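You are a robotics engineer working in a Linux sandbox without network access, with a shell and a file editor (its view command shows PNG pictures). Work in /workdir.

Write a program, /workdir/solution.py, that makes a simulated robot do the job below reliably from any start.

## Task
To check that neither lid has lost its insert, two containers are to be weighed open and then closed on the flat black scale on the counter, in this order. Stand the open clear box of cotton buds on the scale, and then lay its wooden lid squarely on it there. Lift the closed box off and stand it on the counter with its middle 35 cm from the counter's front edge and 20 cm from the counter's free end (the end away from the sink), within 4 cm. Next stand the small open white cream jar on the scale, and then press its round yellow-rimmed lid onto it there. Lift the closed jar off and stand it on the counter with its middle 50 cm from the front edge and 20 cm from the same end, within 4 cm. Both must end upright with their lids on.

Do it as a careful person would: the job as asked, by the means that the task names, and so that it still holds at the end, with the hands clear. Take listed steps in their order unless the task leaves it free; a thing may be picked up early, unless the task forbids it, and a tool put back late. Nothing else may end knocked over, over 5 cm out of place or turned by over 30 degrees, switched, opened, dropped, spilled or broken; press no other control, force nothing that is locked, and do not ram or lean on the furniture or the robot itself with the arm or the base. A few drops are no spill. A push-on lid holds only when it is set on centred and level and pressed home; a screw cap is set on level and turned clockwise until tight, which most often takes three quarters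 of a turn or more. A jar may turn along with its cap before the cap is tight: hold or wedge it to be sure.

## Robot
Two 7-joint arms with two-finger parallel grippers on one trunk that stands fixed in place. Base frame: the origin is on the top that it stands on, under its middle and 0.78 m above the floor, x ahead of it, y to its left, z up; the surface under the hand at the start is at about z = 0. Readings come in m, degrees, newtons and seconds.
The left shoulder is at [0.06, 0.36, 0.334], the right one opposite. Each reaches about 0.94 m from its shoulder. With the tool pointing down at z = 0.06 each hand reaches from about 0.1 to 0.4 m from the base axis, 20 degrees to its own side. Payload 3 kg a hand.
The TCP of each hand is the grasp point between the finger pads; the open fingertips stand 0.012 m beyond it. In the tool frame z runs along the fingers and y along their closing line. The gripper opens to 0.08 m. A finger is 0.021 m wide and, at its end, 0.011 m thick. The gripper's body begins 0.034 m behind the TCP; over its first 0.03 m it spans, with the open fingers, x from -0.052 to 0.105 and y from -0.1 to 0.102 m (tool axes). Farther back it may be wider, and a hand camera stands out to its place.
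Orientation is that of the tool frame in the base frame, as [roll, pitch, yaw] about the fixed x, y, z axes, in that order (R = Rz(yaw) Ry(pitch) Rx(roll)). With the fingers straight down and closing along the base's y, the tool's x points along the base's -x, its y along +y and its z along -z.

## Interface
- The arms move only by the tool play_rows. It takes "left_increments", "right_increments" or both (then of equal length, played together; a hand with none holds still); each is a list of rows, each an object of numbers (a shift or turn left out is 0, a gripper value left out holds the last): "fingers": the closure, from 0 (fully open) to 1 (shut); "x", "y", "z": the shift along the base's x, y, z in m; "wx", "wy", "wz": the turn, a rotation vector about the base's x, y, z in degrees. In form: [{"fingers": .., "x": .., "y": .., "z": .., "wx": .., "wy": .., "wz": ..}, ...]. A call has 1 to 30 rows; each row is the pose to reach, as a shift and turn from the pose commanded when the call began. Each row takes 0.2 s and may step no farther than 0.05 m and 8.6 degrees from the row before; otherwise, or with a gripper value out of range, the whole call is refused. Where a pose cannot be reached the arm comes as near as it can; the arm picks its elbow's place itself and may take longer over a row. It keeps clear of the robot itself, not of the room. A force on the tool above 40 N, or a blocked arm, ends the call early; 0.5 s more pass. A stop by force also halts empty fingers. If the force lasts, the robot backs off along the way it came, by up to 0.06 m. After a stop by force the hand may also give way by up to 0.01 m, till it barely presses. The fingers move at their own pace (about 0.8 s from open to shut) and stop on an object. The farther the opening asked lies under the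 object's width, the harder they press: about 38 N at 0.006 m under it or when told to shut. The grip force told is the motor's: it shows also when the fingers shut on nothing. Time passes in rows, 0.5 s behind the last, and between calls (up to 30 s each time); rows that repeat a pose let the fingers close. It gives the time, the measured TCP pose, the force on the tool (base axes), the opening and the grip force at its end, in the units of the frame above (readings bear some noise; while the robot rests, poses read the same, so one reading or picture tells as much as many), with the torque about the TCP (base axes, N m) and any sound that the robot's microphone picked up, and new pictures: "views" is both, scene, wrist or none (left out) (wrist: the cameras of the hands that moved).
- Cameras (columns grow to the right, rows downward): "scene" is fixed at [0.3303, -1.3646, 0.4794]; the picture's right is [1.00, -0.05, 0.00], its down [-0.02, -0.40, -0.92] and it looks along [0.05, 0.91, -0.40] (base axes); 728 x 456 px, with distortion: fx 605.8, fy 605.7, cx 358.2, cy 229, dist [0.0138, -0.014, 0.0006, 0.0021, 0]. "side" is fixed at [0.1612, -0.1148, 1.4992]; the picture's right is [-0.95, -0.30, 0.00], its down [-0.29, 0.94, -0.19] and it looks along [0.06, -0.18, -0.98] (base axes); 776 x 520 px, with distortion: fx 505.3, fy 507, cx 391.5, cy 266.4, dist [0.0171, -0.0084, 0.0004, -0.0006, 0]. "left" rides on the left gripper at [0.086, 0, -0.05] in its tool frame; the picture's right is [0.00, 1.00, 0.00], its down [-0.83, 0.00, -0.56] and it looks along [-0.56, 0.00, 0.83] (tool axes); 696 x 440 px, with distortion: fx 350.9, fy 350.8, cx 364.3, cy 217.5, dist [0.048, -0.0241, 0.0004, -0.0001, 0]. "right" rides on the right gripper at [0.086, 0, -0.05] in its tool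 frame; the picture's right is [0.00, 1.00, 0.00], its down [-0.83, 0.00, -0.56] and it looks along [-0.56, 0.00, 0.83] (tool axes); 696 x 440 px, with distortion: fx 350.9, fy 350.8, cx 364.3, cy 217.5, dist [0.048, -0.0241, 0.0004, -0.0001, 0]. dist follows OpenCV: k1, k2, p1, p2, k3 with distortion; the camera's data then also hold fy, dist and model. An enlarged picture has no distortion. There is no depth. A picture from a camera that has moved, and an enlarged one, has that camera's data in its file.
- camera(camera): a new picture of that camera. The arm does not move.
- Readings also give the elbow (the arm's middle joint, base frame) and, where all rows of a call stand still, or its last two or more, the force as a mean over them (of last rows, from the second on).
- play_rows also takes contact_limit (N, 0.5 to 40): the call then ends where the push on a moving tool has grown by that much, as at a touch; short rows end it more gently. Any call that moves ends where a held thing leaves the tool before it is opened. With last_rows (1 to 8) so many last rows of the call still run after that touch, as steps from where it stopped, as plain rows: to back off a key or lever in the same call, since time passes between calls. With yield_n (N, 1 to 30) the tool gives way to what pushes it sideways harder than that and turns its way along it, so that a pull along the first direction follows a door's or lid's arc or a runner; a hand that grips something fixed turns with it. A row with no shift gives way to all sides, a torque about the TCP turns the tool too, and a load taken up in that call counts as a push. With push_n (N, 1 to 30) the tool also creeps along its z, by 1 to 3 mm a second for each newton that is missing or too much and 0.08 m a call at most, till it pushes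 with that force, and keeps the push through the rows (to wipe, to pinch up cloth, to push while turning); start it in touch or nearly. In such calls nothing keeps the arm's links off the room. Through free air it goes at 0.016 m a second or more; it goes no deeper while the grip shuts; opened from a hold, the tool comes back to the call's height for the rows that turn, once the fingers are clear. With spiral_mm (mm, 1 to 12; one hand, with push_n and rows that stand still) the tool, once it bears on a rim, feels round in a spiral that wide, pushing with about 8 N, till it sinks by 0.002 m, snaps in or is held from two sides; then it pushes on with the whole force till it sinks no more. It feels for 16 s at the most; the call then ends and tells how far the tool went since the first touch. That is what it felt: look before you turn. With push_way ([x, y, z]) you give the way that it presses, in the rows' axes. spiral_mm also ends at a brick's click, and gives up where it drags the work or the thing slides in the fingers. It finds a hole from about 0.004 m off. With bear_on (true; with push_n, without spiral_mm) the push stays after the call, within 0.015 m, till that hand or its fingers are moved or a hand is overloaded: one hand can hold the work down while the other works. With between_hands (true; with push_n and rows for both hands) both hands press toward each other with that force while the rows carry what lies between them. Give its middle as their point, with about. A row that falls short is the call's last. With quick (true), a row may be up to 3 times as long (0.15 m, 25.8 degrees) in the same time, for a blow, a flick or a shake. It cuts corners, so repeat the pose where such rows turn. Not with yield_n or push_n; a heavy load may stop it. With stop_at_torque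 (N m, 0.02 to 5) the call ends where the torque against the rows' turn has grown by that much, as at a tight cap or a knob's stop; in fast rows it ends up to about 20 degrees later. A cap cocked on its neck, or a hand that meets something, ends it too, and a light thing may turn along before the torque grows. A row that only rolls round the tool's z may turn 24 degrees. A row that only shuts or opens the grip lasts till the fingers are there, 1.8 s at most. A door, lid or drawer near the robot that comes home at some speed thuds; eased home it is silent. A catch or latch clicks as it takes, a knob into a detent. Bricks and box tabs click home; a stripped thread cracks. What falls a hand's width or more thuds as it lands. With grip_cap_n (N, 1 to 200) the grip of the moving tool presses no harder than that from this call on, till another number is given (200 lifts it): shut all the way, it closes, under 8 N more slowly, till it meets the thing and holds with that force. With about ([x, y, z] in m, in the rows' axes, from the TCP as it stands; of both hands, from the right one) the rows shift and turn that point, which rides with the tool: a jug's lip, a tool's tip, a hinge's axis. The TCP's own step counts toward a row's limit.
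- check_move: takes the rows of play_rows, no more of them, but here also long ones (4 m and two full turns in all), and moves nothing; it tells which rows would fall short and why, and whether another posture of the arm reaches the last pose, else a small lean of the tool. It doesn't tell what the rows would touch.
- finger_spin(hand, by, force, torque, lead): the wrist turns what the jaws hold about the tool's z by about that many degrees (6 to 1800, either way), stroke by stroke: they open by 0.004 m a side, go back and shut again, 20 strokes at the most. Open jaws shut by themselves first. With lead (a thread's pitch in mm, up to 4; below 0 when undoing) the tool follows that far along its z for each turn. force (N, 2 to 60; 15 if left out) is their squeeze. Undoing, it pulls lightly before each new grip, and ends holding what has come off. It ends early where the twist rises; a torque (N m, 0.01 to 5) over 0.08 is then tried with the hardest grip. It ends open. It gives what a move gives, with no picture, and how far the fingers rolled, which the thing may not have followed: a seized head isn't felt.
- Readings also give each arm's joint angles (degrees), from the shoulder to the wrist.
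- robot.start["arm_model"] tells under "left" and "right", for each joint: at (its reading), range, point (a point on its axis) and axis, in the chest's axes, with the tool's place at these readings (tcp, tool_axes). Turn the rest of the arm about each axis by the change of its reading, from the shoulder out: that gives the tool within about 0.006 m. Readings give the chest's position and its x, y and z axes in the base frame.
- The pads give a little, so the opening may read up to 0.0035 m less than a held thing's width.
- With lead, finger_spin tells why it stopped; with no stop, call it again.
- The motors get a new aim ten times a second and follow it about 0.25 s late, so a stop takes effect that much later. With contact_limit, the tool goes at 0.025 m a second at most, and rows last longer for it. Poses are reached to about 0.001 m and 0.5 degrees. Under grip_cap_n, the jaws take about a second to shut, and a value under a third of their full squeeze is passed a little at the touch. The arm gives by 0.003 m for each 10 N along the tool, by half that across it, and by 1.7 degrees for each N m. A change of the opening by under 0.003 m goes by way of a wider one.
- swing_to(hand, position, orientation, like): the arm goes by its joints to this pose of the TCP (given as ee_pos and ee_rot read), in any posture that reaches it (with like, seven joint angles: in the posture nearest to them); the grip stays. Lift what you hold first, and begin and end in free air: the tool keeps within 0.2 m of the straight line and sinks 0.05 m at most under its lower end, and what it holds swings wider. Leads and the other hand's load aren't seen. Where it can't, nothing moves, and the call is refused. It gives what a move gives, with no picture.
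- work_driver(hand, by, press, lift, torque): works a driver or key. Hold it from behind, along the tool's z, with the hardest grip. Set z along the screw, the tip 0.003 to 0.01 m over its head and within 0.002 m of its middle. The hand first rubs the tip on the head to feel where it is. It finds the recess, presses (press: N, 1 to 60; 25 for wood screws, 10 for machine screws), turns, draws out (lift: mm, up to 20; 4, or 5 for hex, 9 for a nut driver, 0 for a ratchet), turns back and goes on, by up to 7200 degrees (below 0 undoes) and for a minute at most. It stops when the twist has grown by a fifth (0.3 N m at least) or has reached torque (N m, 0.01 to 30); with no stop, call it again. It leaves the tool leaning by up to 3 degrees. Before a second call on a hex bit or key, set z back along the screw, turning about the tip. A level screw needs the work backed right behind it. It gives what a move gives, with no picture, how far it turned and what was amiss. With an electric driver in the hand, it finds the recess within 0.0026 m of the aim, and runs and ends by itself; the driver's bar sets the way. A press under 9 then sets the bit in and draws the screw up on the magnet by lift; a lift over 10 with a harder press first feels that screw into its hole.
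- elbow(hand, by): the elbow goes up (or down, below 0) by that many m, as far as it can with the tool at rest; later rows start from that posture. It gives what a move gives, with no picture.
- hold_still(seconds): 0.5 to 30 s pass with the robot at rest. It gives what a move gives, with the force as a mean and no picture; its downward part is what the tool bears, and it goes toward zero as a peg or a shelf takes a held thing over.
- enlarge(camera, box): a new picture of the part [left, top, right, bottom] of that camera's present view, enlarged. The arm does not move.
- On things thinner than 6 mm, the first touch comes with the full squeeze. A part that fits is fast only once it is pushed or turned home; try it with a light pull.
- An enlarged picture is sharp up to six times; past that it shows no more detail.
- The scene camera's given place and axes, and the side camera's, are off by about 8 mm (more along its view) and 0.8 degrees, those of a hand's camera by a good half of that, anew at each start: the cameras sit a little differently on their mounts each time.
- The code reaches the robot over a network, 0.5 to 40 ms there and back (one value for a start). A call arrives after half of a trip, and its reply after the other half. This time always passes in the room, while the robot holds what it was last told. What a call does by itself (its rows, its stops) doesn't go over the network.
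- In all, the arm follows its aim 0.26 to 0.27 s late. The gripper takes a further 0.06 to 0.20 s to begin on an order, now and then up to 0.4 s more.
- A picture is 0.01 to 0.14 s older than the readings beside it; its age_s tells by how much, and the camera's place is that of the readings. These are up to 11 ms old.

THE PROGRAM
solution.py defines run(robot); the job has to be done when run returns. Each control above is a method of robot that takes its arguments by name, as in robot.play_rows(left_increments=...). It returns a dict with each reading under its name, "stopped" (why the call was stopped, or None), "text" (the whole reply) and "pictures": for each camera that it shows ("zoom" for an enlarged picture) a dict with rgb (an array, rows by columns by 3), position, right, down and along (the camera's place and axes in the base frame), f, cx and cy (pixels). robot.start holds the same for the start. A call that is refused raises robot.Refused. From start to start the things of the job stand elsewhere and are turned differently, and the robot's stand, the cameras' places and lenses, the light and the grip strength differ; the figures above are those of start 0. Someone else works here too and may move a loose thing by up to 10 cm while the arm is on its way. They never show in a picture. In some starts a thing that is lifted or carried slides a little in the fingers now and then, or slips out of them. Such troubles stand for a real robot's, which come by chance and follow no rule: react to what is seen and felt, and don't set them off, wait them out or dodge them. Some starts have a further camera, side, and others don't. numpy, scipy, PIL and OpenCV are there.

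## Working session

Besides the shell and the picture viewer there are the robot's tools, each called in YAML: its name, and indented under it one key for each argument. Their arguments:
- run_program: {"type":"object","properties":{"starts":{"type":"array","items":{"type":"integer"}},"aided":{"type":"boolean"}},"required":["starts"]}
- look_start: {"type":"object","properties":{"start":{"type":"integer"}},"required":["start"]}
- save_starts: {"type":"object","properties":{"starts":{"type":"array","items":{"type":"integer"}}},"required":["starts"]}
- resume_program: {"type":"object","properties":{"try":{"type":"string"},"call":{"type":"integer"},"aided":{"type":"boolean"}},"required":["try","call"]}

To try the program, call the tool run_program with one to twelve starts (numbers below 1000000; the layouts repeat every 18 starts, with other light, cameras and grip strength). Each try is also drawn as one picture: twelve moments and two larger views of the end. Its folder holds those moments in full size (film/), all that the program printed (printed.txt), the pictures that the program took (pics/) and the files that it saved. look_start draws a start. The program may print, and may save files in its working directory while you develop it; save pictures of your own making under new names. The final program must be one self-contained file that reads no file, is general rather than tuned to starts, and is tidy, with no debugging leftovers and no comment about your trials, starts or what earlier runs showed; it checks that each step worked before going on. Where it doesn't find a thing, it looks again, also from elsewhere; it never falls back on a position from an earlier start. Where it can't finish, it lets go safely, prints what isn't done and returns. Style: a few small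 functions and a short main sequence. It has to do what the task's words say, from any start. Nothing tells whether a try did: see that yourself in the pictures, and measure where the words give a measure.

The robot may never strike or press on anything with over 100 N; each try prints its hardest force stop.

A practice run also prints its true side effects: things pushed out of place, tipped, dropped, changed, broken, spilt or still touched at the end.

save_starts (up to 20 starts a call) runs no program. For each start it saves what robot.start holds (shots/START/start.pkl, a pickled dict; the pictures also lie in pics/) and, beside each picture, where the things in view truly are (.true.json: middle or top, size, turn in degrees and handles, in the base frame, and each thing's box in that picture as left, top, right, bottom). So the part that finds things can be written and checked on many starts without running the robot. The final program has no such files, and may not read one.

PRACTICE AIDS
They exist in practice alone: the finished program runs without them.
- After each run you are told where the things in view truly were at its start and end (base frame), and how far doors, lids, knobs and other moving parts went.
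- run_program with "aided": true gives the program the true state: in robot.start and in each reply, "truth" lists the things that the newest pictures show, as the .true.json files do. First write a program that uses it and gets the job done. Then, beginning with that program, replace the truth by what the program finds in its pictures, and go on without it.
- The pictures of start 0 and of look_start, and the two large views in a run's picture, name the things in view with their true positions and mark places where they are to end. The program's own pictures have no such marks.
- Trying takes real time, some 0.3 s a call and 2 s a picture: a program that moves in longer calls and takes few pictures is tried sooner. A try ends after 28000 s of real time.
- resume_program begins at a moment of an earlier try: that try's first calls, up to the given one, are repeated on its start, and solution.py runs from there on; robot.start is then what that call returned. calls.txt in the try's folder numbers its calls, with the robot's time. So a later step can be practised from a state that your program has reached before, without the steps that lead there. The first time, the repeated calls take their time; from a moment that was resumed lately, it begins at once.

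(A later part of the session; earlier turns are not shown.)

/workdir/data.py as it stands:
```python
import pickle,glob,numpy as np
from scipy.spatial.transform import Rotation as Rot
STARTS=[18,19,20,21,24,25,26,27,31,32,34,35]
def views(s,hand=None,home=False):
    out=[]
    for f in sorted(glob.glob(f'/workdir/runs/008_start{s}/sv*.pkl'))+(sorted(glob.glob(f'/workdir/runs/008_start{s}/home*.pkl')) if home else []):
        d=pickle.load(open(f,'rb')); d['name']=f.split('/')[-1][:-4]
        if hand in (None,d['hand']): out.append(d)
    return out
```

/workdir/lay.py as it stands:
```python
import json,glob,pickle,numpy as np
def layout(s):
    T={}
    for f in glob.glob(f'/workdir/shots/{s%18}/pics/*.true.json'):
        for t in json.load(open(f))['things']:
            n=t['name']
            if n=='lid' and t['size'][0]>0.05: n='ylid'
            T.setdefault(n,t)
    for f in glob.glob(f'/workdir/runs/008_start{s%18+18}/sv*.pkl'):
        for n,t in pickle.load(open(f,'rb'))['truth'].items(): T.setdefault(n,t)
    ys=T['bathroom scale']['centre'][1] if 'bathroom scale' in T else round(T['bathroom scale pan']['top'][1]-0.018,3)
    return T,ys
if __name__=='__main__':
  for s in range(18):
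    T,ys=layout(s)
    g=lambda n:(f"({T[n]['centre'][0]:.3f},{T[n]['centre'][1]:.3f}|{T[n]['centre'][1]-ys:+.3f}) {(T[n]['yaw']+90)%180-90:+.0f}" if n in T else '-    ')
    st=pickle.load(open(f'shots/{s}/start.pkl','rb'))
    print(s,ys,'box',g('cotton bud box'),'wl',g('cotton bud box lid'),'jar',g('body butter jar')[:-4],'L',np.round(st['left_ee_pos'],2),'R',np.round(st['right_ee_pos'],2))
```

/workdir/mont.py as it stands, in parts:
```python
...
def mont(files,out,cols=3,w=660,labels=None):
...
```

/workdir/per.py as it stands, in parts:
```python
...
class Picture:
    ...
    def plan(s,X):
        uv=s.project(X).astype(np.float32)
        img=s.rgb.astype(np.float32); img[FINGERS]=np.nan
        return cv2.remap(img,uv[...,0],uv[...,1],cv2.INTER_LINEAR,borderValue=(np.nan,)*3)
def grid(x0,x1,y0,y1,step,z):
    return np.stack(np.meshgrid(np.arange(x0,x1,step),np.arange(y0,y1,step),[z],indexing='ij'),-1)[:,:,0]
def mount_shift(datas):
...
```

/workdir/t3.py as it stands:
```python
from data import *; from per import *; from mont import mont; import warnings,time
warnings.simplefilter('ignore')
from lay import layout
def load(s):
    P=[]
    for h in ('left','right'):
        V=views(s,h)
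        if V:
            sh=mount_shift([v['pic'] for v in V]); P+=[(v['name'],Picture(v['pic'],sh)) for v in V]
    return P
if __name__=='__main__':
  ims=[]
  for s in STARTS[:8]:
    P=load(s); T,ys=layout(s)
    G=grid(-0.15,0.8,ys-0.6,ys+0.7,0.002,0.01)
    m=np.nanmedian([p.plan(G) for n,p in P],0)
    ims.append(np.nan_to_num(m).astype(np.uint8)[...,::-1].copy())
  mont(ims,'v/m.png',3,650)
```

```bash
cd /workdir; cat >> per.py <<'E'
def ramp(v,lo,hi): return np.clip((v-lo)/(hi-lo),0,1)
def white_of(datas):
    px=np.concatenate([d['rgb'][:280:4,::4].reshape(-1,3) for d in datas]); g=px.mean(1)
    return np.median(px[g>np.median(g)],0).astype(np.float32)
def stripes(rgb,step):
    g=rgb.mean(-1); s=0.0015/step
    b=cv2.GaussianBlur(g,(0,0),s*0.5)-cv2.GaussianBlur(g,(0,0),s*1.3)
    gx,gy=np.gradient(b); n=np.hypot(gx,gy)*s+0.006
    J=((gx+1j*gy)*s/n)**2
    return np.hypot(*(cv2.GaussianBlur(np.ascontiguousarray(c),(0,0),s*2.5) for c in (J.real,J.imag)))
def cue(kind,rgb,step):
    r,g,b=np.moveaxis(rgb,-1,0)+0.02
    warm,red=(r-b)/r,(r-g)/r
    if kind=='scale': return ramp(g,0.55,0.35)
    if kind=='wood': return ramp(warm,0.2,0.45)*ramp(red/np.maximum(warm,.1),0.24,0.32)
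    if kind=='yellow': return ramp(warm,0.25,0.6)*ramp(red/np.maximum(warm,.1),0.4,0.32)
    if kind=='jar': return np.clip((warm-1.6*red)/0.05,-0.5,1.5)*ramp(abs(warm),0.4,0.3)*ramp(g,0.3,0.5)
    if kind=='box': return stripes(rgb,step)/0.6
SHAPE={'scale':(0.15,0.15,0.024),'wood':(0.046,0.036,0.011),'box':(0.036,0.028,0.012),'yellow':(0.036,None,0.01),'jar':(0.026,None,0.033)}
def match(kind,F,step):
    a,b,z=SHAPE[kind]; band=0.012; n=int((np.hypot(a,b or 0)+2*band)/step)
    x,y=np.mgrid[-n:n+1,-n:n+1]*step; best=[]
    for yaw in (range(-90,90,6) if b and kind!='scale' else [0]):
        c,s=np.cos(np.radians(yaw)),np.sin(np.radians(yaw))
        d=np.maximum(abs(c*x+s*y)-a,abs(c*y-s*x)-b) if b else np.hypot(x,y)-a
        inside=(d<0)&(d>(-0.011 if kind=='yellow' else -1)); out=(d<band)&~inside
        best.append(cv2.filter2D(F,-1,(inside/inside.sum()-out/out.sum()).astype(np.float32)))
    return np.max(best,0),np.argmax(best,0)*6-90
E
cat > t6.py <<'E'
from t3 import *
ims=[]
for s in STARTS:
    P=[];T,ys=layout(s); t=time.time()
    for h in ('left','right'):
        V=[v['pic'] for v in views(s,h)]
        if V:
            sh=mount_shift(V); w=white_of(V)
            for v in V: p=Picture(v,sh); p.rgb=p.rgb/w; P.append(p)
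    tr={'scale':([0.27,ys],0),'yellow':([.51,ys-.07],0),'wood':(T['cotton bud box lid']['centre'],T['cotton bud box lid']['yaw']),'box':(T['cotton bud box']['centre'],T['cotton bud box']['yaw']),'jar':(T['body butter jar']['centre'],0)}
    line=f'{s} '
    for k in SHAPE:
        st=0.004 if k=='scale' else 0.0015
        G=grid(-0.07,0.71,ys-0.46,ys+0.7,st,SHAPE[k][2])
        F=np.nan_to_num(np.nanmean([cue(k,p.plan(G),st) for p in P],0)).astype(np.float32)
        S,Y=match(k,F,st); i=np.unravel_index(S.argmax(),S.shape); far=np.linalg.norm(G-G[i],axis=-1)>(0.2 if k=='scale' else 0.07)
        e=(G[i][:2]-tr[k][0][:2])*1e3
        line+=f"| {k} {S[i]:.2f}/{S[far].max():.2f} ({e[0]:.0f},{e[1]:.0f}"+(f",{(Y[i]-tr[k][1]+90)%180-90:.0f}) " if k in('box','wood') else ') ')
        if k in('box','jar') and s in(19,25,32): ims.append(cv2.cvtColor((F.clip(0,1)*255).astype(np.uint8),8))
    print(line,round(time.time()-t))
mont(ims,'v/m.png',3,640)
E
python t6.py
```

```text
18 | scale 0.80/0.45 (8,0) | wood 0.90/0.13 (3,1,3) | box 0.68/0.40 (3,-0,0) | yellow 0.85/0.12 (4,0) | jar 0.65/0.59 (140,-558)  10
19 | scale 0.78/0.29 (4,0) | wood 0.90/0.22 (0,-2,0) | box 0.70/0.38 (2,-1,1) | yellow 0.79/0.13 (-1,-1) | jar 0.66/0.49 (258,-274)  10
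20 | scale 0.78/0.32 (8,-4) | wood 0.85/0.19 (6,-7,2) | box 0.67/0.40 (4,-8,0) | yellow 0.73/0.13 (4,-6) | jar 0.72/0.66 (5,-4)  11
21 | scale 0.78/0.28 (4,-4) | wood 0.92/0.17 (1,-3,-2) | box 0.72/0.43 (3,-4,0) | yellow 0.88/0.12 (2,-3) | jar 0.62/0.59 (166,-571)  9
24 | scale 0.78/0.46 (-4,0) | wood 0.90/0.17 (-4,-1,0) | box 0.72/0.42 (-5,-1,-3) | yellow 0.83/0.13 (-5,0) | jar 0.62/0.60 (217,-546)  9
25 | scale 0.77/0.26 (0,0) | wood 0.85/0.24 (0,2,-3) | box 0.71/0.39 (-0,0,0) | yellow 0.62/0.13 (-1,2) | jar 0.60/0.59 (101,-340)  9
26 | scale 0.79/0.34 (0,0) | wood 0.91/0.16 (-3,-0,1) | box 0.70/0.41 (-2,-2,0) | yellow 0.83/0.13 (-4,1) | jar 0.68/0.61 (-15,6)  10
27 | scale 0.80/0.31 (4,0) | wood 0.91/0.15 (1,0,2) | box 0.70/0.43 (-0,-2,0) | yellow 0.85/0.14 (1,1) | jar 0.65/0.53 (172,-417)  9
31 | scale 0.76/0.29 (4,4) | wood 0.86/0.21 (1,4,-2) | box 0.74/0.41 (0,2,-3) | yellow 0.65/0.13 (-2,3) | jar 0.62/0.53 (285,-231)  9
32 | scale 0.78/0.31 (8,0) | wood 0.87/0.18 (2,1,2) | box 0.67/0.42 (2,-0,-1) | yellow 0.78/0.14 (2,1) | jar 0.65/0.54 (275,-414)  9
34 | scale 0.77/0.33 (4,-4) | wood 0.92/0.16 (-2,-3,-1) | box 0.73/0.41 (-1,-2,-4) | yellow 0.83/0.13 (-2,-1) | jar 0.67/0.64 (-10,0)  9
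35 | scale 0.80/0.34 (4,0) | wood 0.87/0.17 (-1,-1,-2) | box 0.69/0.41 (-2,-2,0) | yellow 0.82/0.14 (-1,-0) | jar 0.64/0.62 (-14,3)  10
```

View /workdir/v/m.png

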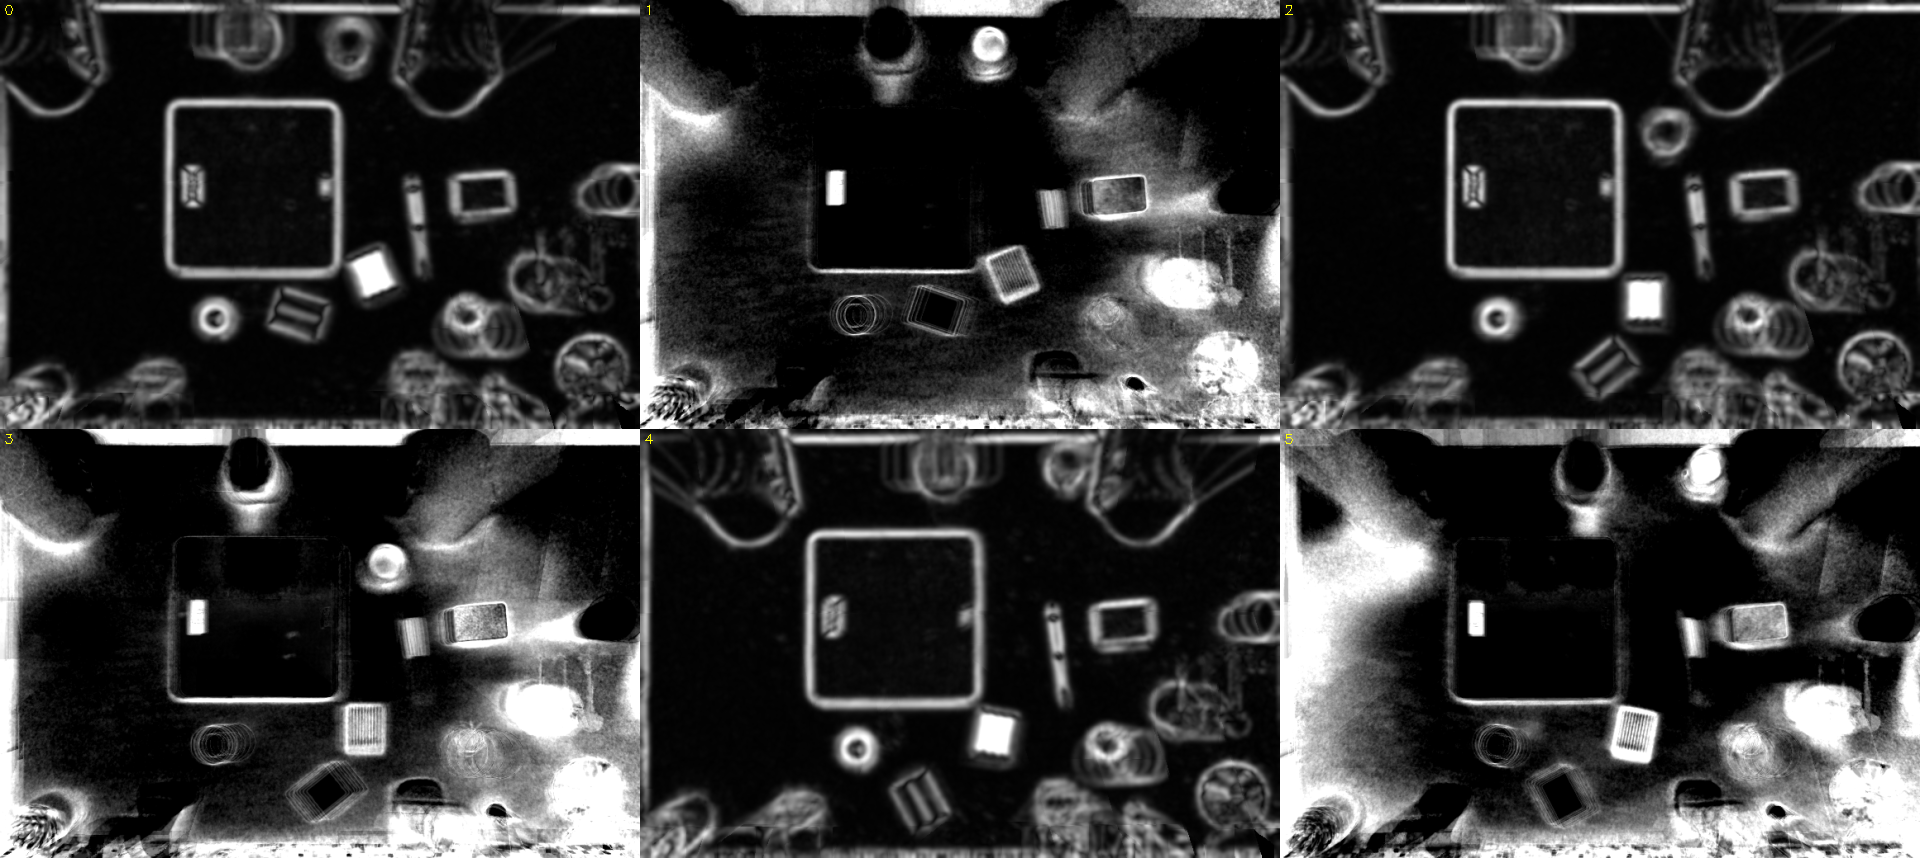

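```bash
cd /workdir; python - <<'E'
s=open('per.py').read()
s=s.replace("return np.clip((warm-1.6*red)/0.05,-0.5,1.5)*ramp(abs(warm),0.4,0.3)*ramp(g,0.3,0.5)","return ramp(warm-3*abs(red-0.33*warm),0,0.08)*ramp(warm,0.4,0.3)*ramp(g,0.3,0.5)")
s=s.replace("r,g,b=np.moveaxis(rgb,-1,0)+0.02","r,g,b=np.moveaxis(cv2.GaussianBlur(rgb,(0,0),1),-1,0)+0.02")
s=s.replace("'jar':(0.026,None,0.033)","'jar':(0.026,None,0.042)")
open('per.py','w').write(s)
E
sed -i "s/for k in SHAPE:/for k in ['jar']:/; s/s in(19,25,32)/s in(19,25,32,21,26,31)/" t6.py; python t6.py
```

```text
18 | jar 0.72/0.16 (5,-0)  2
19 | jar 0.48/0.11 (3,0)  2
20 | jar 0.52/0.22 (11,-6)  2
21 | jar 0.68/0.16 (7,-3)  1
24 | jar 0.56/0.14 (-1,2)  1
25 | jar 0.60/0.11 (2,2)  1
26 | jar 0.50/0.19 (-9,3)  2
27 | jar 0.64/0.16 (4,3)  2
31 | jar 0.50/0.12 (-5,6)  1
32 | jar 0.47/0.25 (-7,2)  2
34 | jar 0.54/0.22 (3,-4)  2
35 | jar 0.52/0.20 (4,-2)  2
```

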